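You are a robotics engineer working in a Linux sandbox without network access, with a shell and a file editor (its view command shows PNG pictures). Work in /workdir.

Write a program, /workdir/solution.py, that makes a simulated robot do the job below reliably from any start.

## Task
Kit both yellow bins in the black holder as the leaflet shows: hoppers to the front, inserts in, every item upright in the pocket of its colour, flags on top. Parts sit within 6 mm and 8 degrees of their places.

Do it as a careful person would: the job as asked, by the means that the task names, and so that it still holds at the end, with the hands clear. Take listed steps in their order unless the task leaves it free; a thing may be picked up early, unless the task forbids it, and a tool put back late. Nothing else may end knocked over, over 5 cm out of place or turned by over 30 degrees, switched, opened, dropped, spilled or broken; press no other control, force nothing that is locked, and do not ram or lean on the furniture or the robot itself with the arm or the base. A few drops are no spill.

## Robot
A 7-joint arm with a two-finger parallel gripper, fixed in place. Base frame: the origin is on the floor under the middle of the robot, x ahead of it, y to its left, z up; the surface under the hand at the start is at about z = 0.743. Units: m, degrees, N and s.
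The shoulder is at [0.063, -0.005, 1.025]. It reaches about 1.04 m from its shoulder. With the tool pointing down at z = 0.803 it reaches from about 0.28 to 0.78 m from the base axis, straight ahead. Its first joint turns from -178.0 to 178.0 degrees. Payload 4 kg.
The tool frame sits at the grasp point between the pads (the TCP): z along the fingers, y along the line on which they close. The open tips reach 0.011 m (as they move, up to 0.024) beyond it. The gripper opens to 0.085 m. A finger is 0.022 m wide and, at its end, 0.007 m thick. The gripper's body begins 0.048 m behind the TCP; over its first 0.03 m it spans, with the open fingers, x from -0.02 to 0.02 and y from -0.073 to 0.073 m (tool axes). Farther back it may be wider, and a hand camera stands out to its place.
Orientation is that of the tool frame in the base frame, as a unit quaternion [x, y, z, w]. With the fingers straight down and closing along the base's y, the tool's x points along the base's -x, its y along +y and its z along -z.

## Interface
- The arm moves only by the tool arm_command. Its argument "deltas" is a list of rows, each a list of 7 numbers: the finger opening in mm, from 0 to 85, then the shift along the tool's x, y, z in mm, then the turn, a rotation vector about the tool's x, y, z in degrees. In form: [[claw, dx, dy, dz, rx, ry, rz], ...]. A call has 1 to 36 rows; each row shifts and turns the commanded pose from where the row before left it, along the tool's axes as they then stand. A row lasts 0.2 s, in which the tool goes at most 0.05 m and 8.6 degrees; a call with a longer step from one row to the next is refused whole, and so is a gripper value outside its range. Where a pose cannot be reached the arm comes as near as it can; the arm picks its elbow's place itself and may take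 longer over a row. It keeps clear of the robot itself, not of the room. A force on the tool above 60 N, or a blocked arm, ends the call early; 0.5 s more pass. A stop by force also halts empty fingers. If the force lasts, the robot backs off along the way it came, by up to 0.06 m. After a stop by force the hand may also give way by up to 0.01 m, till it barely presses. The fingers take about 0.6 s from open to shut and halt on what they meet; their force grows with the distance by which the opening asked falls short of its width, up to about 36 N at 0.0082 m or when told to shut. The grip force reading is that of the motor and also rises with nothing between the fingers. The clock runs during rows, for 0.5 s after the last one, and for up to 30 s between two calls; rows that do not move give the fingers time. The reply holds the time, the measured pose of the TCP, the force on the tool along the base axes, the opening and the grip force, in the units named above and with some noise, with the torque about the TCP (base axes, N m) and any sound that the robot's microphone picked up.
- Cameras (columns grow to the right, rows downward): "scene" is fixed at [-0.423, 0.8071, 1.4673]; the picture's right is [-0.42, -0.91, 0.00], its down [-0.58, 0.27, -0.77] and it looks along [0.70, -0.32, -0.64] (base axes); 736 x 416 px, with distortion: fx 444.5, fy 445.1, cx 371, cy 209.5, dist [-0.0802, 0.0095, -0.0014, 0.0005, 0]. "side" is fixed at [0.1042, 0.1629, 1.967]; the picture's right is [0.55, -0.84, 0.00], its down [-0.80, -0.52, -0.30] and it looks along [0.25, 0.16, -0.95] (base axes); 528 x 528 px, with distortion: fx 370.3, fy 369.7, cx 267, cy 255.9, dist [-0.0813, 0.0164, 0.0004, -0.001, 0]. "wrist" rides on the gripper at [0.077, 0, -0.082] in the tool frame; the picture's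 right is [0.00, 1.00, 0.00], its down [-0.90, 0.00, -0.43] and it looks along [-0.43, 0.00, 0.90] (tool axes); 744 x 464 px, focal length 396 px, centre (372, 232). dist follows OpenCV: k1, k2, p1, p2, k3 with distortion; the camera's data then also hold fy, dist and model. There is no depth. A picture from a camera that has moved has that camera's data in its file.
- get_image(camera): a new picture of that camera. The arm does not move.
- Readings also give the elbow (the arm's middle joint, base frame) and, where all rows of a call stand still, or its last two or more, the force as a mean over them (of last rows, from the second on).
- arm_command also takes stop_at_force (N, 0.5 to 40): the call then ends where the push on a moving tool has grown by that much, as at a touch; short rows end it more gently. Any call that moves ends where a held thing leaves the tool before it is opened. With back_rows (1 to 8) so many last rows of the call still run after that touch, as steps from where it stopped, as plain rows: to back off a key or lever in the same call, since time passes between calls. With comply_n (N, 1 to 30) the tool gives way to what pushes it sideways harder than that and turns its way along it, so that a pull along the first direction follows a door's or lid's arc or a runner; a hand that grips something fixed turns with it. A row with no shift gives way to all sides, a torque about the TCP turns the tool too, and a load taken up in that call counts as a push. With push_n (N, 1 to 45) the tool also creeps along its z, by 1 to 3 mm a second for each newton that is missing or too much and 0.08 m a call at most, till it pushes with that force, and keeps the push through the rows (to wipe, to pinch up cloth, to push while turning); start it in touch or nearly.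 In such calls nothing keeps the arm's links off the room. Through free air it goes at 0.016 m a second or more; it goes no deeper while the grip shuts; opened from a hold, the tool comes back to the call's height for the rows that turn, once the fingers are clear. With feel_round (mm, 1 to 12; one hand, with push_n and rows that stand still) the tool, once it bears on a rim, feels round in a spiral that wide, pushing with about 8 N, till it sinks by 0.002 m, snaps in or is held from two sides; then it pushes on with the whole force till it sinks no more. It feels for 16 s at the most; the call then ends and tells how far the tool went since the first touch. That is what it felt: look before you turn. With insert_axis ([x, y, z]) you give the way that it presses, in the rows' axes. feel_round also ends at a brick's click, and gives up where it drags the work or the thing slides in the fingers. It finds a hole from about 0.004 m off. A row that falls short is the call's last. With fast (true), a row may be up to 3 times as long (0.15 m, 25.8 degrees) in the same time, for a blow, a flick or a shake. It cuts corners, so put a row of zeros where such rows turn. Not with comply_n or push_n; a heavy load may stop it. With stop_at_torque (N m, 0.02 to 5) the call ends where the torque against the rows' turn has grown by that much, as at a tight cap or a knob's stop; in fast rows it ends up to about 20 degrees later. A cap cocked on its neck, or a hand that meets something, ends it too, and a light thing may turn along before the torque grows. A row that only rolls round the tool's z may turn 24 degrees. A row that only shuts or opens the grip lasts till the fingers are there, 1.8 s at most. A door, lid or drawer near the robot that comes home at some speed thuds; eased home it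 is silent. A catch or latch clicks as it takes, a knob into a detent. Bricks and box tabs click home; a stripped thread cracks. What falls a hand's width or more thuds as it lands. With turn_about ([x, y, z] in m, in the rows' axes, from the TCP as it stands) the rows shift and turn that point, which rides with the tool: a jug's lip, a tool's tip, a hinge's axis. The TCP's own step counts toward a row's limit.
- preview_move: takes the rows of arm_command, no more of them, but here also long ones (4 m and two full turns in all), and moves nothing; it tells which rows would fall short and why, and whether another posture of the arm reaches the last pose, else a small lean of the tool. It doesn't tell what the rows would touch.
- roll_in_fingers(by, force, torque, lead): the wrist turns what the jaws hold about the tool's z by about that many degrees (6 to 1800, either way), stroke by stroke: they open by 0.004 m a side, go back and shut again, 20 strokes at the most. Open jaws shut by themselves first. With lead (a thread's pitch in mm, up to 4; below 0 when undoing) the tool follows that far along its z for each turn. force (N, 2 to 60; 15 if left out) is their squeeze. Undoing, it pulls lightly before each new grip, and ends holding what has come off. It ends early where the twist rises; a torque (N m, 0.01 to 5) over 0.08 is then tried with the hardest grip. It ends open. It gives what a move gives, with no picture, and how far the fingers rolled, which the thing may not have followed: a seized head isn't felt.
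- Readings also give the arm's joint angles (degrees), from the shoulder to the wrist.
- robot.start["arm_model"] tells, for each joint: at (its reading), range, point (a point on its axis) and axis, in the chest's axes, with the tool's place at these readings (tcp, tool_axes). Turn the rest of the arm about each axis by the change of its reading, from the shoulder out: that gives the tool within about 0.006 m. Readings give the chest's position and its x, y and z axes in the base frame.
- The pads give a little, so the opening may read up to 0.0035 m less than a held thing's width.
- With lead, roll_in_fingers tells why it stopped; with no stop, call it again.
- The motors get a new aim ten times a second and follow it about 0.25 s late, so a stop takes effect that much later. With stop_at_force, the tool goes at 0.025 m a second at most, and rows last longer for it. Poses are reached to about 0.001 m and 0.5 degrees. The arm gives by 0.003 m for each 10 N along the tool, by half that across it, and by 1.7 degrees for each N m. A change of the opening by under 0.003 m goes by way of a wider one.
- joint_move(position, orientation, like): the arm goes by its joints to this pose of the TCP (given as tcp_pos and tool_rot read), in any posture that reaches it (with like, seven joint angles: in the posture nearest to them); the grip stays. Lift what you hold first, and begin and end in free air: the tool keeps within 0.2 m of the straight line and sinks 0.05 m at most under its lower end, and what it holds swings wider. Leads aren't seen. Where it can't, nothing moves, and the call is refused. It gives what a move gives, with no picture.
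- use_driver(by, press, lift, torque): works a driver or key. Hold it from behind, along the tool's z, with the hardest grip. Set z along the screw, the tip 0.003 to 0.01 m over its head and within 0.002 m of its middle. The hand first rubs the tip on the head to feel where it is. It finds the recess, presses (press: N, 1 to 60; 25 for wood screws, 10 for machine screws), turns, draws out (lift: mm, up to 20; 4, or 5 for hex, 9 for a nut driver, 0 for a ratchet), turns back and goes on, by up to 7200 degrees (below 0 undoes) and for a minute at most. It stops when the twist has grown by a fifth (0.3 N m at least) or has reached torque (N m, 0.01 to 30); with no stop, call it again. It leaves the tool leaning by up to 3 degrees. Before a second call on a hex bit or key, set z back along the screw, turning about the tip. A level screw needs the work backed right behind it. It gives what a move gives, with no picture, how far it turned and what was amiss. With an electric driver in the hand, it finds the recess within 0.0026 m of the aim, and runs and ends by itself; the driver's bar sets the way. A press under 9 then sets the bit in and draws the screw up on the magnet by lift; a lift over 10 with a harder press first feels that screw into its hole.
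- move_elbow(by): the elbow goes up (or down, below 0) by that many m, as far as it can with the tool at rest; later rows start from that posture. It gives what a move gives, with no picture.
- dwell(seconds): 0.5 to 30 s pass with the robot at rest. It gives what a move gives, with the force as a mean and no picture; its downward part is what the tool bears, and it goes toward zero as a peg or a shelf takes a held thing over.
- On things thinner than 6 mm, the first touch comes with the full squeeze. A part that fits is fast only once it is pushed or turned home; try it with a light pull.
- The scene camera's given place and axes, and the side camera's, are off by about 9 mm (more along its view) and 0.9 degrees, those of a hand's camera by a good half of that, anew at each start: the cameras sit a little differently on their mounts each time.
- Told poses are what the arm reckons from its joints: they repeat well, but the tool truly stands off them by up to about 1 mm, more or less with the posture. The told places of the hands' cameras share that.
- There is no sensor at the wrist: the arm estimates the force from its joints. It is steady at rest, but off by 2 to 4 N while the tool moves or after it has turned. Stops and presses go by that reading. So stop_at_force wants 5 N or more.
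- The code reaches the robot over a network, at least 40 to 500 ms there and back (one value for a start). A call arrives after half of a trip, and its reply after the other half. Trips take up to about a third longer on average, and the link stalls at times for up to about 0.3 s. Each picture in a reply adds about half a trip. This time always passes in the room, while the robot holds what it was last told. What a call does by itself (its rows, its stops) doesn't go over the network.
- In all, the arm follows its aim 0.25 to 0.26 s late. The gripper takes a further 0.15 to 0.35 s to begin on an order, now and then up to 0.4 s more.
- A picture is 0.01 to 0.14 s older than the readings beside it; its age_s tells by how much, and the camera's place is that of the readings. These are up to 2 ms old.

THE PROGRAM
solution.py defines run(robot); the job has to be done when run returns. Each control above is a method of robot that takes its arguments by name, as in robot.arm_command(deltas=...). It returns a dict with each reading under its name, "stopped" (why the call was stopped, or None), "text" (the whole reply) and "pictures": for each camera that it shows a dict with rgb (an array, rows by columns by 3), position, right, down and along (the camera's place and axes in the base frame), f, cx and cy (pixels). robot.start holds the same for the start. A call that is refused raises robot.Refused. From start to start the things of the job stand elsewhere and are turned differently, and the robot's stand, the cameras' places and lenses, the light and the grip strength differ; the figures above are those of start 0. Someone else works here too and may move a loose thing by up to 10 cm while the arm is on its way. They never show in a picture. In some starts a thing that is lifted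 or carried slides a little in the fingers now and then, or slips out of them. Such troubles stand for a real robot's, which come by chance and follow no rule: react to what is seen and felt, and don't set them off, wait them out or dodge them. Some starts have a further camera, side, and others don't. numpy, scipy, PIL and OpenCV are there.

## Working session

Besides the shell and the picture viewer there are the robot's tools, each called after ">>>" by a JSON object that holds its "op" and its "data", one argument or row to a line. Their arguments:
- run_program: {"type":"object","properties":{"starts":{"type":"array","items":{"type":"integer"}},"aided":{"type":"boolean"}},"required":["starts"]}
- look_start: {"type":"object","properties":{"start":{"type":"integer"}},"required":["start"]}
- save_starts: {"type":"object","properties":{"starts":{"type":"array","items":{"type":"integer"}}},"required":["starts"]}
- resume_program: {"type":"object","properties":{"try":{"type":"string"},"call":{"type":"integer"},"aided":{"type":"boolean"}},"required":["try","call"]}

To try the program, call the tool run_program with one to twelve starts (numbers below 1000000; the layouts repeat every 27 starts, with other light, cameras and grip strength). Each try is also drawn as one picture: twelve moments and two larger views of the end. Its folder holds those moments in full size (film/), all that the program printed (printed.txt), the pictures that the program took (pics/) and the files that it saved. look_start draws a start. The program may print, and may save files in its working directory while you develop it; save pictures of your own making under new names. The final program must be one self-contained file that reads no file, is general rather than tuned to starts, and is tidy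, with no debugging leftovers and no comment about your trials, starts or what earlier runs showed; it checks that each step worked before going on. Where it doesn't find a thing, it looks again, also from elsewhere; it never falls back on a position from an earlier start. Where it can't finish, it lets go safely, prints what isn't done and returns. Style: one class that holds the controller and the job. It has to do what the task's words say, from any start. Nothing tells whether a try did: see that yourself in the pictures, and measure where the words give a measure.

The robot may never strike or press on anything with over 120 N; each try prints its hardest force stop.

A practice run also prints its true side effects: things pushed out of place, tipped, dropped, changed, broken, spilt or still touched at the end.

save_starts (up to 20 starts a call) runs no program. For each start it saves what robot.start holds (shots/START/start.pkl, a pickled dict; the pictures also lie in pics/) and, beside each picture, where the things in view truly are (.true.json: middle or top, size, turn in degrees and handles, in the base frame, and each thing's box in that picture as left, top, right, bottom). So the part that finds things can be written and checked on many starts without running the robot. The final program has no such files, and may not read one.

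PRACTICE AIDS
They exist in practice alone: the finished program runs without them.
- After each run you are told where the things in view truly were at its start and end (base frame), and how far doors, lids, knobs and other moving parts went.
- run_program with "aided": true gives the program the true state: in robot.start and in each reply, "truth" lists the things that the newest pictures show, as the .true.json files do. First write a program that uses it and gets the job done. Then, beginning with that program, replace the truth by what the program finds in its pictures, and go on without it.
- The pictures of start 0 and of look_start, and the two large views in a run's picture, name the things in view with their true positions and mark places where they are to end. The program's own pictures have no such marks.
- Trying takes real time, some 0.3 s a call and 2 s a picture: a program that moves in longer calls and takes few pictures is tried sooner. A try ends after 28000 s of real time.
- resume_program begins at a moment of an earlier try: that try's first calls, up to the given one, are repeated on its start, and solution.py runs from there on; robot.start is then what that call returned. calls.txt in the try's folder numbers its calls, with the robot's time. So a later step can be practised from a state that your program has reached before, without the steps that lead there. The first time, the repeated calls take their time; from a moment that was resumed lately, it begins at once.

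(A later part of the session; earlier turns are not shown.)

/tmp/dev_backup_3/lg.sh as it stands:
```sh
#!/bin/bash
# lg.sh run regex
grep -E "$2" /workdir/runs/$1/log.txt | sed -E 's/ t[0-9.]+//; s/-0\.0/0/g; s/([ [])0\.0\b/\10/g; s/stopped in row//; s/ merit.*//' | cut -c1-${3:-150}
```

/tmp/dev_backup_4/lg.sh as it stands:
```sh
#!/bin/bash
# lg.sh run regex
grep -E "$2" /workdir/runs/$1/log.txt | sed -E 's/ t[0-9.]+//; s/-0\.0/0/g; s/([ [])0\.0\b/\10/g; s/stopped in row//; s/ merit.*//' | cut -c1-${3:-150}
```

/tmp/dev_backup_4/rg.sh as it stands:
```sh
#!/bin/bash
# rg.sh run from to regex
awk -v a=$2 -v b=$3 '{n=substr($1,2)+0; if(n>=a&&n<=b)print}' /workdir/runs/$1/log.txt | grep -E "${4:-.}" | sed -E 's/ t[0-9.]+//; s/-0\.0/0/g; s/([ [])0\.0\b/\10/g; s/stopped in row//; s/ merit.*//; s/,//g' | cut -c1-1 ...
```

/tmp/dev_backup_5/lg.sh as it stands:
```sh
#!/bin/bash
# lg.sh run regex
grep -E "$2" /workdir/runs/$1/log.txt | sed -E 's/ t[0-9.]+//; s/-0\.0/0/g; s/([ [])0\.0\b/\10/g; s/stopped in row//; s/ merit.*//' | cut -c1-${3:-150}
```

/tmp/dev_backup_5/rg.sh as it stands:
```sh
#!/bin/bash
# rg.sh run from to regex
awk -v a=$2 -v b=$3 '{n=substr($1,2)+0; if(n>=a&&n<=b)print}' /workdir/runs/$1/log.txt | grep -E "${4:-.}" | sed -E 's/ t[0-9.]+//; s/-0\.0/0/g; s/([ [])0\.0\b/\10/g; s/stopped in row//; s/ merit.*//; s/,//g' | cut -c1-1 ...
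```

```bash
cd /workdir/dev; sed -n 1,260p p4_job.py
```

```text
    # ---------------------------------------------------------------- looking around

    def look(self, point, yaw, tilt=25, distance=500):
        """Aims the wrist camera at a point, as nearly as asked. Returns the view in a list, or an empty one."""
        for more, aside in sorted(product((0, 10, 20, 30, -15), range(-90, 91, 15)),
                                  key=lambda change: abs(change[0]) + .4 * abs(change[1])):
            turned = downward(yaw + aside, tilt + more)
            tool = self.raised(shift(*point - apply(turned @ self.mount, (0, 0, distance))) @ turned)
            if self.distance(self.hand(tool, self.gap), self.known()) > 15 and self.travel(tool):
                return [self.picture()]
        return []

    def find_holder(self):
        """Looks about for the holder, and then straight at what may be it, until it shows plainly."""
        holder = self.holder
        for azimuth in sorted((45, 20, -10, -45, 80), key=lambda angle: abs(angle - .7 * bearing(self.tool[:2, 3]))):
            centre = turn(z=azimuth) @ shift(520, 0, self.table)
            for _ in range(3):
                views, holder.pose = self.look(centre[:3, 3], bearing(centre[:2, 3])), None
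                score = self.find(holder, views, centre, (330, 330), least=.25, spread=LEVEL)
                if holder.pose is None:
                    break
                holder.pose[2, 3] = self.table
                if score > SURE and norm((holder.pose - centre)[:2, 3]) < 90:
                    if holder.pose[:2, 1] @ holder.pose[:2, 3] < 0:
                        holder.pose = holder.pose @ shift(y=-8) @ turn(z=180)
                    holder.done = True
                    return views
                centre = holder.pose
        raise RuntimeError("the holder isn't to be seen")

    def sweep(self, stations):
        """Views of the bench from some stations (x, y, yaw, tilt) in the holder's frame."""
        self.fingers(OPEN)
        heading = bearing(self.holder.pose[:2, 1])
        return [view for x, y, yaw, tilt in stations
                for view in self.look(apply(self.holder.pose, (x, y, 0)), heading + yaw, tilt)]

    def find_standing(self, things, views):
        """Searches the whole bench for those of the things that aren't known yet."""
        centre = self.holder.pose @ shift(*BENCH_MIDDLE)
        for thing in things:
            rack = self.racks.get(thing.kind)
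            if thing.pose is not None or rack and rack.pose is None:
                continue
            if rack:
                self.find(thing, views, rack.pose, (60, 15), [shift(z=RACK_FLOOR)], least=.3)
            elif thing.kind == "bin":
                self.find(thing, views, centre @ shift(400 * np.sign(thing.seat[0, 3])), (300, 360))
            else:
                self.find(thing, views, centre, BENCH_HALF)

    def survey(self):
        """Finds everything on the bench, and with it how the wrist camera sits on its mount."""
        views = self.find_holder() + self.sweep(STATIONS[0])
        self.calibrate([self.holder], views, (24, 16, 10, 5))
        self.find_standing(self.inserts, views)
        self.calibrate(self.known(), views, (5, 3, 2))
        order = self.bins + self.things
        self.find_standing(order, views)
        for stations in STATIONS[1:]:
            if len(self.known()) < len(self.things):
                more = self.sweep(stations)
                self.find_standing(order, more)
                views += more
                self.find_standing(order, views)
        self.calibrate(self.known(self.leaflet), views, (3, 2, 2))

    @staticmethod
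    def lose(thing):
        thing.last, thing.pose, thing.done = thing.pose, None, False

    def shows(self, thing, views):
        """Whether the views show a thing where its model is, or very near."""
        return self.fit(thing, views, NUDGED, reaches=(4, 2)) > (.52 if thing.kind == "bin" else .3)

    def follow(self, thing, views):
        """Measures anew where a thing sits in its play, and takes along the items and flags that are in it."""
        before = thing.pose
        self.fit(thing, views)
        (score, count), shifted, thing.pose = self.agreement(thing, views), thing.pose, before
        if score > max(.4, self.fit(thing, views, NUDGED, reaches=(6, 4, 2)) + .12) and count > 80:
            thing.pose = shifted
        for part in self.items + self.flags:
            if part.parent is thing and part.done:
                part.pose = thing.pose @ inv(before) @ part.pose

    def recheck(self, views):
        """Forgets the places of loose things that should show in these views but don't."""
        for thing in self.bins + self.inserts:
            if thing.done and views:
                self.follow(thing, views)
        fixed = [self.holder, self.leaflet] + [part.parent for part in self.parts if part.done]
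        for thing in self.known(*fixed):
            if self.agreement(thing, views)[1] > 60 and not self.shows(thing, views):
                self.lose(thing)

    def locate(self, thing, views, centre, extent):
        """Searches views for a lost thing: where it was, standing elsewhere, lying, or propped on something."""
        score, rack = .5, self.racks.get(thing.kind)
        if thing.last is not None:
            thing.pose = thing.last
            score = self.fit(thing, views, reaches=(4, 2)) + .1
            if self.seated(thing) and self.shows(thing, views):
                score = max(score, SURE)
            if score < .6 or not self.stable(thing):
                score, thing.pose = .5, None
        if score < CERTAIN and rack and rack.pose is not None:
            racked = [shift(z=RACK_FLOOR)] + rests(thing, (90, 180), rack.high[2:])
            score = self.find(thing, views, rack.pose, (75, 30), racked, score)
        if score < CERTAIN:
            flat = rests(thing, {"anchor": (0, 87), "flag": (0, 90, 180)}.get(thing.kind, (0, 90)))
            score = self.find(thing, views, centre, extent, flat, score)
        if score < SURE:
            propped = rests(thing, (20,)) if thing.high[0] > 55 else rests(thing, (90, 0, 60, 30), (20, 39, 0))
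            self.find(thing, views, centre, extent, propped, score + .1, LOOSE)
        if thing.pose is not None and thing.kind in MARKS:
            self.tell_ends(thing, views)

    def search(self, thing):
        """Looks for a lost thing, and for what else has moved: around its last place, then all over the bench."""
        rounds = [(stations, shift(*BENCH_MIDDLE), BENCH_HALF) for stations in STATIONS]
        if thing.last is not None:
            x, y, _ = apply(inv(self.holder.pose), middle(posed(thing, thing.last)))
            rounds.insert(0, ([(x, y, yaw, tilt) for yaw, tilt in ALL_ROUND], shift(x, y), (260, 260)))
        for stations, centre, extent in rounds:
            views = self.sweep(stations)
            self.recheck(views)
            for lost in self.things if views else ():
                if lost.pose is None and (lost is thing or lost.last is not None):
                    self.locate(lost, views, self.holder.pose @ centre, extent)
            if thing.pose is not None:
                return
        thing.last = None

    # ---------------------------------------------------------------- planning

    @staticmethod
    def holds(thing, tilt, depth):
        """The ways to hold a thing with this tilt to its axis: the tool's pose in its frame, and the width."""
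        length, places = HOLDS[thing.kind]
        sine, cosine = np.sin(np.radians(abs(tilt))), np.cos(np.radians(tilt))
        if depth:
            length, places = (depth - 5 * abs(cosine) - 6 * (1 - sine)) / sine, LYING_HOLDS[thing.kind]
        holds = [(shift(x, y, tips + length * cosine + 9 * sine) @ downward(yaw + side, tilt)
                  @ shift(z=length - finger_reach(width)), width)
                 for x, y, tips, yaw, width in places for side in (0, 180)]
        if depth and thing.kind == "flag":
            holds += [(shift(z=21) @ turn(y=90) @ shift(z=-31) @ grip, 40) for grip, _ in holds]
        return holds

    def access(self, thing, pose, grip, gap):
        """The tool's way up from a thing at `pose`, first straight, then back if need be, and its merit; or None."""
        body, tool = posed(thing, pose), pose @ grip
        low = self.joints(tool) if tool[2, 2] < -.3 and abs(tool[2, 1]) < .6 else None
        if low is None or any(norm(to_step(inv(place.pose @ place.grip) @ tool)) < 16 for place in self.blocked):
            return None
        hand, others = self.hand(tool, gap), self.known(thing)
        if apply(tool, hand.wire)[:, 2].min() < self.table + 1.5 or self.distance(hand, [body], 1) < 1:
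            return None
        room = self.distance(hand, others, 10)
        rise = np.array([0, 0, 1]) - tool[2, 1] * tool[:3, 1]
        clear = shift(*LIFT * rise) @ tool
        inward = turn(z=bearing(self.shoulder - apply(tool, (0, 0, -WRIST_TO_TCP))))[:3, 0]
        for back in (0, 20, 40, 60, 80) if room >= 1 and self.joints(clear) is not None else ():
            above = shift(*back * inward) @ self.raised(tool, [body])
            high = self.joints(above)
            if high is None or np.abs(low - high).max() > 75:
                continue
            for at in np.linspace(clear, above, 6 if back else 3):
                bodies = [posed(hand, at)] + [posed(thing, at @ inv(grip))] * (back > 0)
                room = min(self.distance(one, others, room) for one in bodies)
            merit = room - .02 * np.abs(low[[4, 6]]).sum() - .1 * norm(tool[:2, 3] - middle(body)[:2])
            merit -= .05 * back + 40 * abs(tool[2, 1]) + .01 * norm((pose - thing.pose)[:2, 3])
            place = SimpleNamespace(pose=pose, grip=grip, gap=gap, rise=rise, above=above, merit=merit, final=False)
            return place if room >= 1 else None
        return None

    def plans(self, thing, goals, steepest=180, source=None):
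        """Yields ways to take a thing from where it is, or from `source`, to one of the goals; upright holds first."""
        spins = range(0, 360, 15 if thing.kind in RADIUS else 180 if thing.kind in ("carton", "flag") else 360)
        starts = [(thing.pose if source is None else source) @ turn(z=spin) for spin in spins]
        depths, tilts = (DEPTHS, LYING_TILTS) if lies(thing, starts[0]) else ((0,), TILTS)
        tilts = sorted({sign * tilt for tilt in tilts for sign in (1, -1) if tilt <= steepest}, key=abs)
        for cant, depth, tilt in product(CANTS if thing.kind == "bin" else (0,), depths, tilts):
            for grip, width in self.holds(thing, tilt, depth):
                grip, gap = canted(grip, cant), width + (10 if depth else 18) + cant / 2
                start = best_of(self.access(thing, pose, grip, gap) for pose in starts)
                goal = start and best_of(self.access(thing, pose, grip, width + 7 + cant / 2) for pose in goals)
                if goal:
                    merit = start.merit + goal.merit - .3 * abs(tilt) + .05 * tilt - .3 * width * (thing.kind == "flag")
                    yield SimpleNamespace(thing=thing, tilt=tilt, depth=depth, cant=cant, width=width,
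                                          start=start, goal=goal, merit=merit)

    def plan(self, thing, goals, steepest=180):
        """The best of the first ways to take a thing to one of the goals, or None."""
        def early(way):
            return (way.depth, way.cant) == (first.depth, first.cant) and abs(way.tilt) <= abs(first.tilt) + 20

        ways = self.plans(thing, goals, steepest)
        first = next(ways, None)
        return best_of([first, *takewhile(early, ways)])

    def stages(self, thing):
        """Poses within easy reach where a thing can be set down upright and out of the way, to be taken anew."""
        rack = self.racks.get(thing.kind)
        if rack:
            slots = product((-SLOTS[thing.kind], SLOTS[thing.kind]), range(0, 360, 30 if thing.kind in RADIUS else 180))
            poses = [rack.pose @ shift(x, 0, RACK_FLOOR) @ turn(z=yaw) for x, yaw in slots if rack.pose is not None]
            return [pose for pose in poses if self.distance(posed(thing, pose), self.known(thing, rack)) > 6]
        if thing.kind == "bin":
            backwards = self.holder.pose @ thing.seat @ shift(y=-14) @ turn(z=180)
            if self.distance(posed(thing, backwards), self.known(thing, self.holder)) > 6:
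                return [backwards] + self.free_spots(thing)
        return self.free_spots(thing)

    def free_spots(self, thing, rest=np.eye(4)):
        """Resting poses on the bench, in each turn those with most room that aren't far from the thing."""
        cell, corner = 5, self.holder.pose @ shift(*np.subtract(BENCH_MIDDLE, BENCH_HALF))
        free = np.pad(np.ones([2 * half // cell - 3 for half in BENCH_HALF[::-1]], np.uint8), 2)
        to_edge = cv2.distanceTransform(free, cv2.DIST_L2, 5)
        for other in self.known(thing) + [posed(one, self.holder.pose @ one.seat) for one in self.bins]:
            paint(free, apply(inv(corner) @ other.pose, other.wire) / cell, 0)
        room = cell * np.minimum(cv2.distanceTransform(free, cv2.DIST_L2, 5), 3 + to_edge / 3)
        spots = apply(corner, np.dstack([*np.indices(free.shape)[::-1] * cell, 0 * free]))[..., :2]
        reach = norm(spots - self.shoulder[:2], axis=2)
        room_needed = np.where((reach > 360) & (reach < 680 + thing.high[1]), 15, np.inf)
        poses = []
        for yaw in range(0, 360, 30):
            turned = turn(z=yaw) @ rest
            left = cv2.erode(room, paint(np.zeros((71, 71), np.uint8), apply(turned, thing.wire) / cell + 35, 1))
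            merit = (left >= room_needed) * (200 + np.minimum(left, 60) - norm(spots - middle(thing)[:2], axis=2) / 15)
            best = islice(peaks(merit, max(0, merit.max() - 30), 12), 6)
            poses += [corner @ shift(u * cell, v * cell) @ turned for u, v in best]
        return poses

    def route(self, thing):
        """A plan that brings a thing to its seat, or to a spot from where it can be brought there; or None."""
        seat = [thing.parent.pose @ thing.seat]
        plan = self.plan(thing, seat, 45)
        if not plan:
            stages = [pose for pose in self.stages(thing) if any(self.plans(thing, seat, 30, pose))]
            plan = self.plan(thing, stages) or self.plan(thing, seat)
            if not plan and lies(thing, thing.pose):
                spots = [pose for rest in rests(thing, (90,)) for pose in self.free_spots(thing, rest)[::2]]
                plan = self.plan(thing, [pose for pose in spots if any(self.plans(thing, stages + seat, 60, pose))])
        if plan:
            plan.goal.final = plan.goal.pose is seat[0]
        return plan

    def clearing(self, thing, plan):
        """A plan for an item that the seated thing would hit or shut in, or that keeps the hand from it; or None."""
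        waiting = [item for item in self.items if item.pose is not None and not item.done and item is not thing]
        start, thing.pose = thing.pose, thing.parent.pose @ thing.seat
        close = [item for item in waiting if self.distance(thing, [item], 40) < 40]
        close = [item for item in close if self.distance(thing, [item]) < 5 or not self.plan(item, self.stages(item))]
        thing.pose = start
        for item in () if plan or close else [item for item in waiting if self.distance(thing, [item], 150) < 150]:
            start, item.pose = item.pose, None
            if self.route(thing):
```

```bash
cd /workdir/dev; sed -n 260,490p p4_job.py; cat tail_log.py; cat build.sh
```

```text
            if self.route(thing):
                close.append(item)
            item.pose = start
        return next(filter(None, (self.plan(item, self.stages(item)) for item in close)), None)

    def drag_plan(self, thing):
        """A way to draw a fallen thing towards the open under the shut finger tips, or None."""
        others, top = self.known(thing), middle(thing) + (0, 0, 200)
        top[2] -= min(200, self.cast(top, np.array([[0., 0, -1]]), [thing])[0][0])
        least = min(0, self.distance(thing, others)) - 1
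        ways = []
        for angle in (-20, 0, 20, 160, 180, 200) if thing.kind in RADIUS else range(0, 360, 20):
            way = DRAG * turn(z=bearing(thing.pose[:2, 2]) + angle)[:3, 0]
            path = [posed(thing, shift(*share * way) @ thing.pose) for share in (0, .3, .65, 1)]
            if self.margin(path[-1]) > 50 and all(self.distance(body, others) > least for body in path):
                merit = self.distance(path[-1], others, 100) - .3 * abs(norm(middle(path[-1]) - self.shoulder) - 600)
                ways.append(SimpleNamespace(way=way, path=path, merit=merit))
        for plan in sorted(ways, key=lambda way: -way.merit):
            for tilt, yaw in product((0, 20, -20, 40), range(0, 360, 15)):
                grip = inv(thing.pose) @ shift(*top + (0, 0, 8)) @ downward(yaw, tilt) @ shift(z=-finger_reach(0))
                if all(self.access(thing, body.pose, grip, 0) for body in plan.path):
                    plan.start = self.access(thing, thing.pose, grip, 0)
                    return plan
        return None

    # ---------------------------------------------------------------- handling

    @staticmethod
    def seated(thing):
        if thing.parent is None or thing.parent.pose is None:
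            return False
        off = inv(thing.parent.pose @ thing.seat) @ thing.pose
        twist = {"bin": 1, "insert": 1, "carton": 2, "flag": 2}.get(thing.kind, 0) * bearing(off[:2, 0])
        return norm(off[:3, 3]) < 4.5 and lean(off) < 6 and abs(wrap(twist)) < 10

    def pick(self, thing, plan):
        """Comes down on a thing, looking at it on the way, grips it and lifts it. A hold that fails stays blocked."""
        start = plan.start
        self.blocked.append(start)
        self.fingers(start.gap)
        if not self.travel(start.above):
            raise RuntimeError(f"{thing.name}: the arm has no free way there")
        thing.pose = start.pose
        for height, options in ((LIFT, {}), (0, {"stop_at_force": 8})):
            self.confirm(thing, start.pose, RESTING, .35)
            if not self.move(shift(*height * start.rise) @ thing.pose @ start.grip, **options):
                self.lose(thing)
                raise RuntimeError(f"{thing.name}: the hand was stopped on the way down")
        self.confirm(thing, start.pose, NUDGED, .15)
        self.fingers(max(0, plan.width - (10 if thing.high[0] > 55 or plan.depth else 7)))
        if abs(self.opening - plan.width) > 3.5:
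            self.fingers(start.gap)
            self.lose(thing)
            raise RuntimeError(f"{thing.name}: not gripped as meant")
        self.blocked.pop()
        self.held, self.grip, thing.width = thing, self.gripped(thing, start.grip), self.opening
        self.move(shift(*LIFT * start.rise) @ self.tool, 12)
        self.move(start.above)

    def confirm(self, thing, expected, spread, least):
        """Measures where a thing stands, if a new picture shows it, and makes sure that it hasn't been moved."""
        before, views = thing.pose, [self.picture()]
        if self.agreement(thing, views)[1] < 30:
            return
        if self.fit(thing, views, spread) < least or norm(middle(thing) - middle(posed(thing, expected))) > 7:
            thing.pose = before
            self.lose(thing)
            raise RuntimeError(f"{thing.name}: not where it was")

    def gripped(self, thing, grip):
        """The tool's pose in the frame of a thing that the jaws have centred and squared, and that sags in them."""
        step = to_step(inv(thing.pose @ grip) @ self.tool) * (1, 0, 1, 0, 1, 0)
        return canted(grip, SAG * abs(grip[:3, 3] @ grip[:3, 1])) @ to_pose(step)

    def aim(self, thing, place):
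        """Sees where the seat is and how the held thing has slid or swung. Returns the tool's pose in its frame."""
        view = self.picture()
        tool = view.hand.pose
        best, best_pose = .25, tool @ inv(self.grip)
        for slide, swing in product(SLIDES, SWINGS + (WIDE_SWINGS if thing.kind in LYING_HOLDS else ())):
            grip, pads = shift(z=slide) @ self.grip, shift(z=5 + slide / 2)
            if thing.kind == "bin":
                grip, spreads = canted(grip, swing), [HANGING]
            else:
                grip, spreads = grip @ pads @ turn(y=swing) @ inv(pads), [SWINGING] if swing else [SLIDING, SWINGING]
            for spread in spreads:
                thing.pose = tool @ inv(grip)
                score = self.fit(thing, [view], spread, tool @ pads, (12, 8, 5, 3, 2))
                score -= .1 * bool(slide or swing) + .02 * (spread is SWINGING)
                if score > best:
                    best, best_pose = score, thing.pose
            if best > SURE:
                break
        thing.pose = best_pose
        if place.final and thing.parent is not self.holder:
            self.follow(thing.parent, [view])
            place.pose = thing.parent.pose @ thing.seat
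        return inv(thing.pose) @ tool

    def lower(self, thing, place, grip, aside):
        """Lowers the held thing onto its place, or a little beside it. Returns how far short of it the thing stops."""
        tool = shift(*aside) @ place.pose @ grip
        self.move(shift(z=LIFT) @ tool, stop_at_force=10)
        if not self.reply["stopped"] and norm((inv(self.aim(thing, place)) - inv(grip))[:3, 3]) < 6.5 + norm(aside):
            slid = max(0, (tool - place.pose @ self.grip)[2, 3])
            self.move(shift(z=LIFT - 12) @ tool, stop_at_force=10)
            self.move(shift(z=-2 - slid) @ tool, 5, stop_at_force=14)
        return self.tool[2, 3] - tool[2, 3]

    def put(self, thing, place):
        """Carries the held thing over a place, sets it down, lets it go and looks at it. Tells if it is down."""
        if not self.travel(place.above):
            return False
        across, rim = self.tool[:3, 1], np.inf
        for x, y in TRIES:
            change = inv(self.grip) @ self.aim(thing, place)
            if place.final and lean(change) > 15:
                return False
            if lean(change) > 3:
                self.move(place.above @ change)
            short = self.lower(thing, place, self.grip @ change, x * np.cross((0, 0, 1), across) + y * across)
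            sunk = 11 < rim - self.tool[2, 3] < INSERT_TOP
            if short < (8 if thing.kind in ("bin", "flag") else 15) + 6 * sunk:
                break
            rim = self.tool[2, 3]
            self.move(shift(z=LIFT) @ self.tool, 15)
            self.move(place.above @ change)
        else:
            return False
        self.let_go(place.gap)
        self.move(place.above)
        thing.pose = place.pose
        thing.done = place.final
        if not self.shows(thing, [self.picture()]):
            self.lose(thing)
        return True

    def let_go(self, gap):
        thing, self.held = self.held, None
        thing.pose = self.tool @ inv(self.grip)
        self.fingers(gap)
        self.move(shift(z=LIFT) @ self.tool, 15)

    def withdraw(self):
        """Eases down whatever is still held until it bears, lets it go, and takes the hand up clear."""
        try:
            if self.held:
                thing = self.held
                height = apply(self.tool, self.load(self.tool)[0].wire)[:, 2].min() - self.table - 2
                self.move(shift(z=-height) @ self.tool, 10, stop_at_force=8)
                self.let_go(thing.width + 7)
                self.lose(thing)
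            self.move(self.raised(self.tool))
        except (RuntimeError, self.robot.Refused) as trouble:
            print(f"Withdrawing: {trouble}")

    def drag(self, thing, plan):
        """Presses lightly on a fallen thing and draws it along the bench."""
        self.fingers(0)
        if not self.travel(plan.start.above):
            self.blocked.append(plan.start)
            raise RuntimeError(f"{thing.name}: the arm has no free way there")
        if self.move(thing.pose @ plan.start.grip, stop_at_force=8):
            self.move(shift(z=-14) @ self.tool, 2, stop_at_force=6)
            if self.reply["stopped"]:
                self.move(shift(*plan.way) @ self.tool, 5, push_n=7, insert_axis=(-self.tool[2, :3]).tolist())
        self.move(shift(z=PASSING_HEIGHT) @ self.tool)
        self.lose(thing)

    def transfer(self, thing, plan):
        """Moves a thing as planned. Where that fails, it is set down in the open or where it came from."""
        self.pick(thing, plan)
        if not self.put(thing, plan.goal):
            self.blocked.append(plan.goal)
            spots = self.stages(thing) if thing.kind in LYING_HOLDS else ()
            spot = best_of(self.access(thing, pose, self.grip, plan.start.gap) for pose in spots)
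            self.put(thing, spot or plan.start)
            raise RuntimeError(f"{thing.name}: couldn't be set down there")

    def deliver(self, thing):
        """Brings a thing to its seat; it is sought, freed, stood up and taken anew as need be."""
        self.blocked = []
        for _ in range(9):
            try:
                for one in self.things:
                    if one.pose is None and (one is thing or one.last is not None):
                        self.search(one)
                if thing.pose is None:
                    print(f"{thing.name}: not to be seen")
                    return
                thing.done = thing.done or self.seated(thing)
                if thing.done:
                    return
                plan = self.route(thing)
                plan = self.clearing(thing, plan) or plan
                if plan:
                    self.transfer(plan.thing, plan)
                elif lies(thing, thing.pose) and (plan := self.drag_plan(thing)):
                    self.drag(thing, plan)
                else:
                    print(f"{thing.name}: no way to take it")
                    return
            except (RuntimeError, self.robot.Refused) as trouble:
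                print(trouble)
                self.withdraw()

    def work(self):
        """Does the leaflet's steps in order. Only in the last round does it go on past a step that isn't complete."""
        try:
            self.survey()
            for last_round in (False, False, True):
                for step in (self.bins, self.inserts, self.items, self.flags):
                    for thing in step:
                        if thing.parent.done:
                            self.deliver(thing)
                    if not last_round and not all(thing.done for thing in step):
                        break
                self.recheck(self.sweep([(0, 0, yaw, tilt) for yaw, tilt in ALL_ROUND]))
                if all(thing.done for thing in self.parts):
                    print("Both kits are complete.")
                    return
        except Exception as trouble:
            print(f"Stopping: {trouble}")
            self.withdraw()
        print("Not done:", ", ".join(thing.name for thing in self.parts if not thing.done))


def run(robot):
    Kitter(robot).work()

import pickle,time,sys,traceback
class Spy:
    def __init__(s,robot): s.r=robot;s.start=robot.start;s.Refused=robot.Refused;s.truth=robot.start.get('truth');s.n=0;s.pics=0
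    def __getattr__(s,name):
        def f(**kw):
            try: o=getattr(s.r,name)(**kw)
            except s.Refused as e: s.k.log('REFUSED',name,np.round(s.k.reply['joint angles']).tolist(),np.round(kw.get('like',[])).tolist(),str(e));raise
            s.n+=1
            if name=='get_image': s.truth=o.get('truth');s.pics+=1
            return o
        return f
class Dev(Kitter):
    def __init__(s,robot):
        s.f=open('log.txt','w');s.quiet=0;s.t0=time.time();super().__init__(robot)
    def log(s,*a): print(f"#{s.robot.n} t{s.reply['time']}",*a,file=s.f,flush=True)
    def err(s,t): return str(true_err(s,t,s.robot.truth) or '').replace(',','')
    def dump(s,name): pickle.dump(dict(poses=[t.pose for t in s.things],correction=s.correction,table=s.table,grey=s.grey,done=[t.done for t in s.things],lasts=[t.last for t in s.things]),open(name+'.pkl','wb'))
    def picture(s):
        v=super().picture();v.n=s.robot.n;s.v=v;pickle.dump(dict(poses=[t.pose for t in s.things],correction=s.correction,table=s.table,grey=s.grey,done=[t.done for t in s.things],lasts=[t.last for t in s.things],opening=s.opening,tool=s.tool,truth=s.robot.truth,grip=s.grip,held=s.held and [t is s.held for t in s.things].index(True),call=s.robot.n,pic=s.robot.pics),open('states.pkl','ab'));return v
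    def find(s,t,*a,**k):
        s.quiet+=1;r=super().find(t,*a,**k);s.quiet-=1;s.log('find',t.name,None if t.pose is None else round(r,2),s.err(t));return r
    def fit(s,t,views,*a,**k):
        p=t.pose;r=super().fit(t,views,*a,**k)
        if not s.quiet:
            s.log('fit',sys._getframe(1).f_code.co_name,t.name,round(r,2),'moved',str(to_step(inv(p)@t.pose).round(1).tolist()).replace(',',''),'err',s.err(t))
            cv2.imwrite(f'v{views[0].n:03d}.jpg',draw(s,views[0],[t]+([s.held] if s.held else [])))
        return r
    def aim(s,t,place):
        s.quiet+=1;r=super().aim(t,place);s.quiet-=1;v=s.v
        s.log('aim',t.name,round(s.agreement(t,[v])[0],2),'moved',str(to_step(s.grip@inv(r)).round(1).tolist()).replace(',',''),'err',s.err(t));cv2.imwrite(f'v{v.n:03d}.jpg',draw(s,v,[t,t.parent]));return r
    def drag(s,t,plan): s.log('DRAG',t.name,plan.way.round(),middle(t).round());super().drag(t,plan)
    def move(s,goal,*a,**k):
        r=super().move(goal,*a,**k);s.log('move',sys._getframe(1).f_code.co_name,r,(s.reply['stopped'] or '').replace('the force on the tool changed by as much as was asked','force').split('; the commanded')[0],str(np.r_[(s.tool-goal)[:3,3],to_step(inv(goal)@s.tool)[3:]].round(1).tolist()).replace(',',''),'F',s.reply['wrist_force'],round(s.opening,1));return r
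    def fingers(s,g): super().fingers(g);s.log('fingers',g,round(s.opening,1),s.reply['grasp_force'],s.reply['stopped'] or '')
    def read(s,r):
        h=s.held
        try: super().read(r)
        except RuntimeError:
            s.picture();s.log('SLIP',h.name,r['stopped'],'tool',s.tool[:3,3].round(),[(t['name'],t['centre'],t['tilt']) for t in s.robot.truth or [] if t['tilt']>3]);raise
        for l in r['text'].splitlines():
            if any(w in l.lower() for w in('sound','heard','thud','click')): s.log('SOUND',l)
    def lose(s,t): s.log('LOSE',sys._getframe(1).f_code.co_name,t.name,s.err(t));super().lose(t)
    def pick(s,t,plan):
        s.log('PICK',t.name,'tilt',plan.tilt,'at',plan.goal.grip[:2,3].round(),'w',plan.width,'depth',plan.depth,'cant',plan.cant,'z',round(plan.goal.grip[2,3]),'lean',round(lean(t.pose)),'final',plan.goal.final,'merit',round(plan.start.merit),round(plan.goal.merit),'real',round(time.time()-s.t0));return super().pick(t,plan)
    def deliver(s,t):
        try: super().deliver(t)
        except Exception: s.log(traceback.format_exc());raise
    def survey(s):
        super().survey();s.log('SURVEY',to_step(s.correction).round(2),round(s.table,1),'missing',[t.name for t in s.things if t.pose is None],'real',round(time.time()-s.t0));s.dump('survey')
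def run(robot):
    k=Dev(Spy(robot));k.robot.k=k
    import builtins
    def pr(*a,**kw):
        builtins.print(*a,**kw)
        if not kw: k.log('SAY',*a)
    globals()['print']=pr
    try: k.work()
    except Exception as e: k.log(traceback.format_exc());print('CRASH',repr(e))
    finally: k.dump('end');k.log('END real',round(time.time()-k.t0))
#!/bin/bash
cd /workdir/dev
if [ -n "$1" ]; then cat p1_head.py p2_motion.py p3_vision.py p4_job.py devlib.py "$1" > ../solution.py; else cat p1_head.py p2_motion.py p3_vision.py p4_job.py > ../solution.py; fi
python3 -m py_compile ../solution.py
```

```bash
cd /workdir/dev; ./lg.sh 028_start72 'anchor|SURVEY' 200 | head -30; echo; ./lg.sh 027_start67 'anchor|SURVEY' 200 | head -14; cat t34.py; cat t24.py
```

```text
#22 find wood anchor rack 0.65 
#22 find steel anchor 0.44 [-11.7 -2.9 0.9 0 0 0]
#22 find steel anchor 0.39 [7.2 9.2 0.9 0 0 0]
#22 SURVEY [-0.94 -3.8   5.22  0.28 -0.34  0.29] 740.8 missing [] real 133
#221 PICK steel anchor tilt 0 at [0. 0.] w 12 depth 0 cant 0 z 139 lean 0 final True
#224 fit confirm steel anchor 0.35 moved [0.1 0.8 0 0 0 2.0] err [-12.4 -1.0 0.8 0 0 0]
#226 fit confirm steel anchor 0.29 moved [0.7 2.4 0 0 0 0] err [-12.0 1.5 0.8 0 0 0]
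#226 LOSE confirm steel anchor [-12.4 -1.0 0.8 0 0 0]
#226 SAY steel anchor: not where it was
#236 fit shows wood anchor rack 0.63 moved [0.1 0.4 0 0 0 0.1] err 
#236 fit shows steel anchor 0.34 moved [0.1 -0.2 0 0 0 0] err [8.5 9.1 0.8 0 0 0]
#236 fit locate steel anchor 0.3 moved [0.4 -0.8 0 0 0 -1.7] err [-12.0 -1.8 0.8 0 0 0]
#236 find steel anchor 0.72 [-0.1 -0.1 0.8 0 0 0]
#236 find steel anchor 0.72 [-0.1 -0.1 0.8 0 0 0]
#236 find steel anchor 0.82 [-0.1 -0.1 0.8 0 0 0]
#236 PICK steel anchor tilt 0 at [0. 0.] w 12 depth 0 cant 0 z 139 lean 0 final True
#239 fit confirm steel anchor 0.73 moved [-0.6 -0.1 0 0 0 -1.8] err [-0.6 -0.4 0.8 0 0 0]
#241 fit confirm steel anchor 0.83 moved [0.2 0 0 0 0 1.2] err [-0.5 -0.4 0.8 0 0 0]
#243 fit confirm steel anchor 0.94 moved [0.3 -0.3 0 0 0 0] err [-0.1 -0.6 0.8 0 0 0]
#248 aim steel anchor 0.95 moved [0 -0.2 -0.6 -0.1 0 0] err [-0.9 -0.5 0.2 0 0.1 0]
#250 aim steel anchor 0.94 moved [-0.2 -0.2 -0.9 -0.1 0 0] err [-0.4 -0.6 0.2 0 0.1 0]
#256 fit shows steel anchor 0.78 moved [-0.1 0.3 0 0 0 0] err [0 -0.6 0.9 0 0 0]
#256 PICK steel anchor tilt 0 at [0. 0.] w 12 depth 0 cant 0 z 139 lean 0 final True
#259 fit confirm steel anchor 0.29 moved [0.8 1.3 0 0 0 -1.5] err [9.3 10.5 0.8 0 0 0]
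#259 LOSE confirm steel anchor [8.5 9.1 0.8 0 0 0]
#259 SAY steel anchor: not where it was
#269 fit shows wood anchor rack 0.53 moved [0 -0.1 0 0 0 -0.1] err 
#269 fit shows steel anchor 0.76 moved [-0.1 0.1 0 0 0 0] err [0.2 -0.6 0.9 0 0 0]
#269 fit locate steel anchor 0.29 moved [1.2 0.8 0 0 0 -1.1] err [9.7 10.0 0.8 0 0 0]
#269 find steel anchor 0.74 [-0.5 -0.3 0.8 0 0 0]

#24 find wood anchor rack 0.82 
#24 find steel anchor 0.78 [0.9 0.6 0.2 0 0 0]
#24 find steel anchor 0.42 [-7.8 -5.8 0.2 0 0 0]
#24 SURVEY [ 0.43 -4.95  7.47  0.08  0.09 -0.2 ] 740.3 missing [] real 102
#230 PICK steel anchor tilt 0 at [0. 0.] w 12 depth 0 cant 0 z 139 lean 0 final True
#233 fit confirm steel anchor 0.83 moved [0.1 -0.3 0 0 0 -2.6] err [1.0 0.3 0.3 0 0 0]
#235 fit confirm steel anchor 0.82 moved [-0.1 0.1 0 0 0 0.2] err [1.0 0.4 0.3 0 0 0]
#237 fit confirm steel anchor 0.92 moved [-0.3 -0.1 0 0 0 0] err [0.7 0.4 0.3 0 0 0]
#242 aim steel anchor 0.94 moved [0.1 0.5 0.3 0.2 0 0] err [0.8 -0.1 1.4 0 0.3 0]
#244 aim steel anchor 0.91 moved [-0.2 0.4 -0.3 0.2 0 0] err [0.7 0.3 0.7 0 0.3 0]
#250 fit shows steel anchor 0.8 moved [-0.1 -0.3 0 0 0 0] err [0.9 -0.2 0.4 0 0 0]
#250 PICK steel anchor tilt 0 at [0. 0.] w 12 depth 0 cant 0 z 139 lean 0 final True
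#253 fit confirm steel anchor 0.34 moved [-10.4 -0.3 0 0 0 -0.2] err [-18.4 -3.6 0.3 0 0 0]
#253 LOSE confirm steel anchor [-8.3 -5.8 0.3 0 0 0]
# replays a run's survey offline: peak memory, time, errors
from common import *
import resource
for run in sys.argv[1:]:
    k=Kitter(Fake(int(run.split('start')[1])%27));S=states(run);L=[l for l in open(f'../runs/{run}/log.txt')]
    end=[int(l.split()[0][1:]) for l in L if 'SURVEY' in l] or [10**9]
    marks=sorted({int(l.split()[0][1:]) for l in L if ' find ' in l and 'holder' not in l and int(l.split()[0][1:])<=end[0]})
    it=iter(S);k.look=lambda *a:[view_of(k,next(it))]
    def sweep(st):
        V=[]
        if marks:
            m=marks.pop(0)
            for s in it:
                V.append(view_of(k,s))
                if s['call']>=m: break
        return V
    k.sweep=sweep;t0=time.time();print(run,'base',resource.getrusage(0).ru_maxrss//1024,end=' ');k.survey()
    tr=[t for s in S[:11] for t in s['truth']];E=[true_err(k,t,tr) for t in k.parts];E=np.array([e[:4] for e in E if e])
    print('peak MB',resource.getrusage(0).ru_maxrss//1024,'s',round(time.time()-t0),'missing',[t.name for t in k.things if t.pose is None],np.abs(E).max(0),to_step(k.correction).round(2))
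# Monte Carlo: bins/inserts/items moved by 55..100 mm
from common import *
from t10 import dry
def attempt(k,t):
    out=[]
    for _ in range(5):
        p=k.route(t);p=k.clearing(t,p) or p;it=p and p.thing
        if not p: out.append('NONE'+(' '+it.name if it else ''));return False,out
        m=it or t;m.pose=p.goal.pose;out.append((m.name if not p.goal.final else '')+str(p.tilt)+(f'c{p.cant}' if p.cant else ''))
        if p.goal.final: return True,out
    return False,out
if __name__=='__main__':
  idx=eval(sys.argv[1]);N=int(sys.argv[2]);bad=tot=0;F=[]
  for n in map(int,sys.argv[3:]):
    rng=np.random.default_rng(n)
    for i in idx:
      for rep in range(N):
        k=Kitter(Fake(0));restore(k,pickle.load(open(f'layouts/{n}.pkl','rb')));k.holder.done=True
        for t in k.parts[:i]:
            t.pose=t.parent.pose@t.seat;t.done=True
            if t.kind=='bin':
                for it in k.items:
                    if it.pose is not None and k.distance(t,[it])<5: it.pose=None
        t=k.parts[i];p=t.pose
        if p is None: continue
        for _ in range(100):
            a=rng.uniform(0,360);t.pose=shift(*turn(z=a)[:3,0]*rng.uniform(52,100))@p
            if k.distance(t,k.known(t))>3 and k.margin(t)>(70 if i<4 else 15): break
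        else: continue
        q=t.pose;P=[x.pose for x in k.things];ok,out=attempt(k,t);tot+=1
        if not ok: bad+=1;F.append((n,i,P));print(n,i,'at',q[:2,3].round(),'r',round(norm(q[:2,3]-k.shoulder[:2])),'axis',round(wrap(bearing(q[:2,1])-bearing(q[:2,3]-k.shoulder[:2]))),out,flush=True)
  print('bad',bad,'of',tot);pickle.dump(F,open(f'/tmp/fail_{sys.argv[3]}.pkl','wb'))
```

```bash
cd /workdir/dev; ./rg.sh 028_start74 368 404 | cut -c1-200; cat common.py | head -70
```

```text
#368 move pick True  [0.1 0 0.1 -0.1 0.1 -0.2] F [0.4 0.3 -0.4] 24.6
#369 fit confirm red flag 0.95 moved [0.1 0 0 0 0 0] err [0.2 0.4 0.8 0.2 0 0]
#370 fingers 0 5.9 32.5 
#371 move pick True  [-0.1 -0.4 0 0 0 0] F [-1.3 1.1 -0.8] 5.9
#372 move pick True  [-0.3 0.8 0 0.2 -0.2 -0.4] F [-0.4 0.8 -1.4] 5.9
#374 aim red flag 0.86 moved [0.7 0 1.0 0 0 0] err [1.1 -0.4 1.6 -0.2 0.2 0]
#375 move lower True  [0.2 -0.4 0 0.1 -0.2 -0.1] F [-0.2 1.1 -0.4] 5.9
#376 aim red flag 0.92 moved [0.3 0 0.7 0 0 0] err [1.0 -0.1 1.7 -0.2 0.3 0]
#377 move lower True  [-0.1 0.3 0.1 -0.2 0.3 -0.1] F [0 -0.8 -0.5] 5.9
#378 move lower False  8: force [0.5 0.3 17.6 -0.3 0.2 -0.1] F [0.2 -0.3 0.8] 5.9
#379 move put True  [-0.4 -0.6 0.6 0.4 -0.2 0.4] F [1.2 -0.1 -0.1] 5.9
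#380 move put True  [0 -0.6 -0.5 -0.2 0 -0.2] F [0.9 0 -0.2] 5.9
#381 aim red flag 0.92 moved [1.1 0 1.2 0 0 0] err [1.2 -0.6 2.5 -0.1 0.3 0]
#382 move lower True  [-0.2 0.7 0.3 0 0.1 0.3] F [0 -0.3 0.7] 5.9
#383 aim red flag 0.92 moved [0.5 0 0.9 0 0 0] err [1.0 0.2 2.2 0.4 0.1 0]
#384 move lower True  [-0.1 -0.2 -0.2 0 0.1 -0.1] F [0.2 0.2 -0.5] 5.9
#385 move lower False  7: force [0.9 -0.8 18.4 0.2 -0.2 -0.1] F [0 0 1.7] 5.9
#386 move put True  [-0.4 1.2 0.2 0 0 -0.1] F [0.2 0 0.5] 5.9
#387 move put True  [0.2 -0.7 -0.4 0.2 -0.1 -0.1] F [0.6 0.1 -0.3] 5.9
#388 aim red flag 0.92 moved [1.1 0 1.3 0 0 0] err [1.1 -0.5 2.3 -0.1 0.4 0]
#389 move lower True  [-0.7 0.2 -0.1 -0.1 0.2 0.4] F [-1.0 0.5 -0.7] 5.9
#390 aim red flag 0.92 moved [0.2 -0.1 0.7 -0.1 0.1 0] err [1.0 0.1 2.0 0.3 0.2 0]
#391 move lower True  [0.4 -0.7 0 -0.1 0.2 -0.1] F [-0.5 -0.4 0] 5.9
#392 move lower False  8: force [0 0 19.5 -0.1 0.2 -0.1] F [-0.4 -0.9 1.7] 5.9
#393 move put True  [0.2 -0.1 0.2 -0.1 -0.3 0] F [1.2 -1.4 0.5] 5.9
#394 move put True  [-0.3 0.3 -0.5 0.1 0.3 -0.1] F [0.4 0 1.6] 5.9
#395 aim red flag 0.85 moved [-0.3 0 0.3 0 0 0] err [-0.1 0.4 0.9 -0.2 0.2 0]
#396 move lower True  [0 -0.3 0.2 0.1 -0.6 -0.1] F [0 -0.7 -0.9] 5.9
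#397 aim red flag 0.92 moved [0.8 0 1.1 0 0 0] err [1.5 -0.1 1.4 -0.2 0.6 1.0]
#398 move lower True  [0.1 -0.1 0.1 0.1 0.2 -0.1] F [0.6 -0.2 0.6] 5.9
#399 move lower False  8: force [0.4 0.6 18.5 0.1 0.2 -0.1] F [-0.7 0 0.9] 5.9
#400 move put True  [-0.3 -0.9 0.4 0.1 0 0] F [0.1 -0.5 0.2] 5.9
#401 move put True  [0.8 -0.2 0 -0.3 0 0.6] F [0.2 0 1.2] 5.9
#402 aim red flag 0.92 moved [0.8 0 1.1 0 0 0] err [1.2 0.3 2.2 0.3 0.3 1.0]
#403 move lower True  [0.2 0.7 -0.5 -0.3 -0.2 -0.1] F [-0.4 0.7 0.1] 5.9
#404 aim red flag 0.92 moved [0.4 -0.1 0.8 -0.1 0 -0.1] err [0.6 -0.1 2.1 -0.3 0.3 0]
import sys,pickle,time,os
exec(''.join(open(f).read() for f in('p1_head.py','p2_motion.py','p3_vision.py','p4_job.py','devlib.py') if os.path.exists(f)))
exec(os.environ.get("OV",""))
from mont import mont
np.set_printoptions(suppress=True,linewidth=200)
class Fake:
    def __init__(s,n): s.start=pickle.load(open(f'../shots/{n}/start.pkl','rb'))
    def get_image(s,camera): return {'pictures':{camera:s.next}}
def set_truth(k,tr):
    for t,d in zip(ORDER(k),tr):
        t.pose=shift(d['centre'][0]*1000,d['centre'][1]*1000,d['foot_top_z'][0]*1000)@turn(z=d['yaw'])
        if t.kind=='bin': t.pose=t.pose@turn(z=180)@shift(y=11.5)
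    k.flags[1].pose=k.flags[0].pose@shift(-80);k.racks['flag'].pose=k.flags[0].pose@shift(-40,0,-6);k.racks['anchor'].pose=k.items[6].pose@turn(z=1)@shift(30,0,-6)
def load(n):
    r=Fake(n);k=Kitter(r);V=[]
    if n==9:
        D=pickle.load(open('../runs/005_start9/views.pkl','rb'));x=np.load('../runs/005_start9/he.npy');k.correction=to_pose(np.r_[x[:3]*1000,np.degrees(x[3:6])])
        for d in D: d['pic']=d
    else: D=pickle.load(open(f'../runs/006_start{n}/views.pkl','rb'))
    k.grey=k.bench_grey(np.vstack([d['pic']['rgb'] for d in D[:9]]).astype(np.float32))
    for d in D: r.next=d['pic'];V.append(k.picture())
    return r,k,V,D[0]['truth']

import glob,json
def states(run):
    f=open(f'../runs/{run}/states.pkl','rb');S=[]
    while True:
        try: S.append(pickle.load(f))
        except EOFError: break
    F=sorted(x for x in glob.glob(f'../runs/{run}/pics/*.png') if not os.path.basename(x).startswith('000_'));F.sort(key=lambda x:int(os.path.basename(x).split('_')[0]))
    for s,x in zip(S,F): s['file']=x
    return S
def restore(k,s):
    for t,p in zip(k.things,s['poses']): t.pose=p
    w=lambda x:x.get('wrist') if isinstance(x,dict) else x;k.correction=w(s['correction']);k.table=s['table'];k.grey=w(s['grey'])
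    k.bench=s.get('bench')
    for t,d,l in zip(k.things,s.get('done',[]),s.get('lasts',[])): t.done=d;t.last=l
    if 'tool' in s: k.tool=s['tool'];k.opening=k.gap=s['opening'];k.grip=s['grip'];k.held=s['held'] and k.things[s['held']]
def view_of(k,s):
    d=json.load(open(s['file'][:-3]+'json'));d['rgb']=cv2.imread(s['file'])[:,:,::-1];k.robot.next=d;k.opening=s['opening'];k.tool=s['tool'];return k.picture()
def at(run,call):
    k=Kitter(Fake(0));s=[s for s in states(run) if s['call']==call][0];restore(k,s);return k,view_of(k,s),s
def surveyed(run):
    """Kitter after the survey, its views, and the truth."""
    k=Kitter(Fake(int(run.split('start')[1])%27));D=pickle.load(open(f'../runs/{run}/survey.pkl','rb'));restore(k,D)
    n=int([l for l in open(f'../runs/{run}/log.txt') if 'SURVEY' in l][0].split()[0][1:])
    S=[s for s in states(run) if s['call']<=n];V=[view_of(k,s) for s in S];return k,V,S[0]['truth']
def why(k,t,p,g,gap):
    tool=p@g
    if k.joints(tool) is None: return 'J'
    h=k.hand(tool,gap)
    if apply(tool,h.wire)[:,2].min()<k.table+1.5: return 'table'
    if k.distance(h,[posed(t,p)],1)<1: return 'self'
    for o in k.known(t):
        if k.distance(h,[o])<1: return o.name
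    return 'ok' if k.access(t,p,g,gap) else 'up'
```

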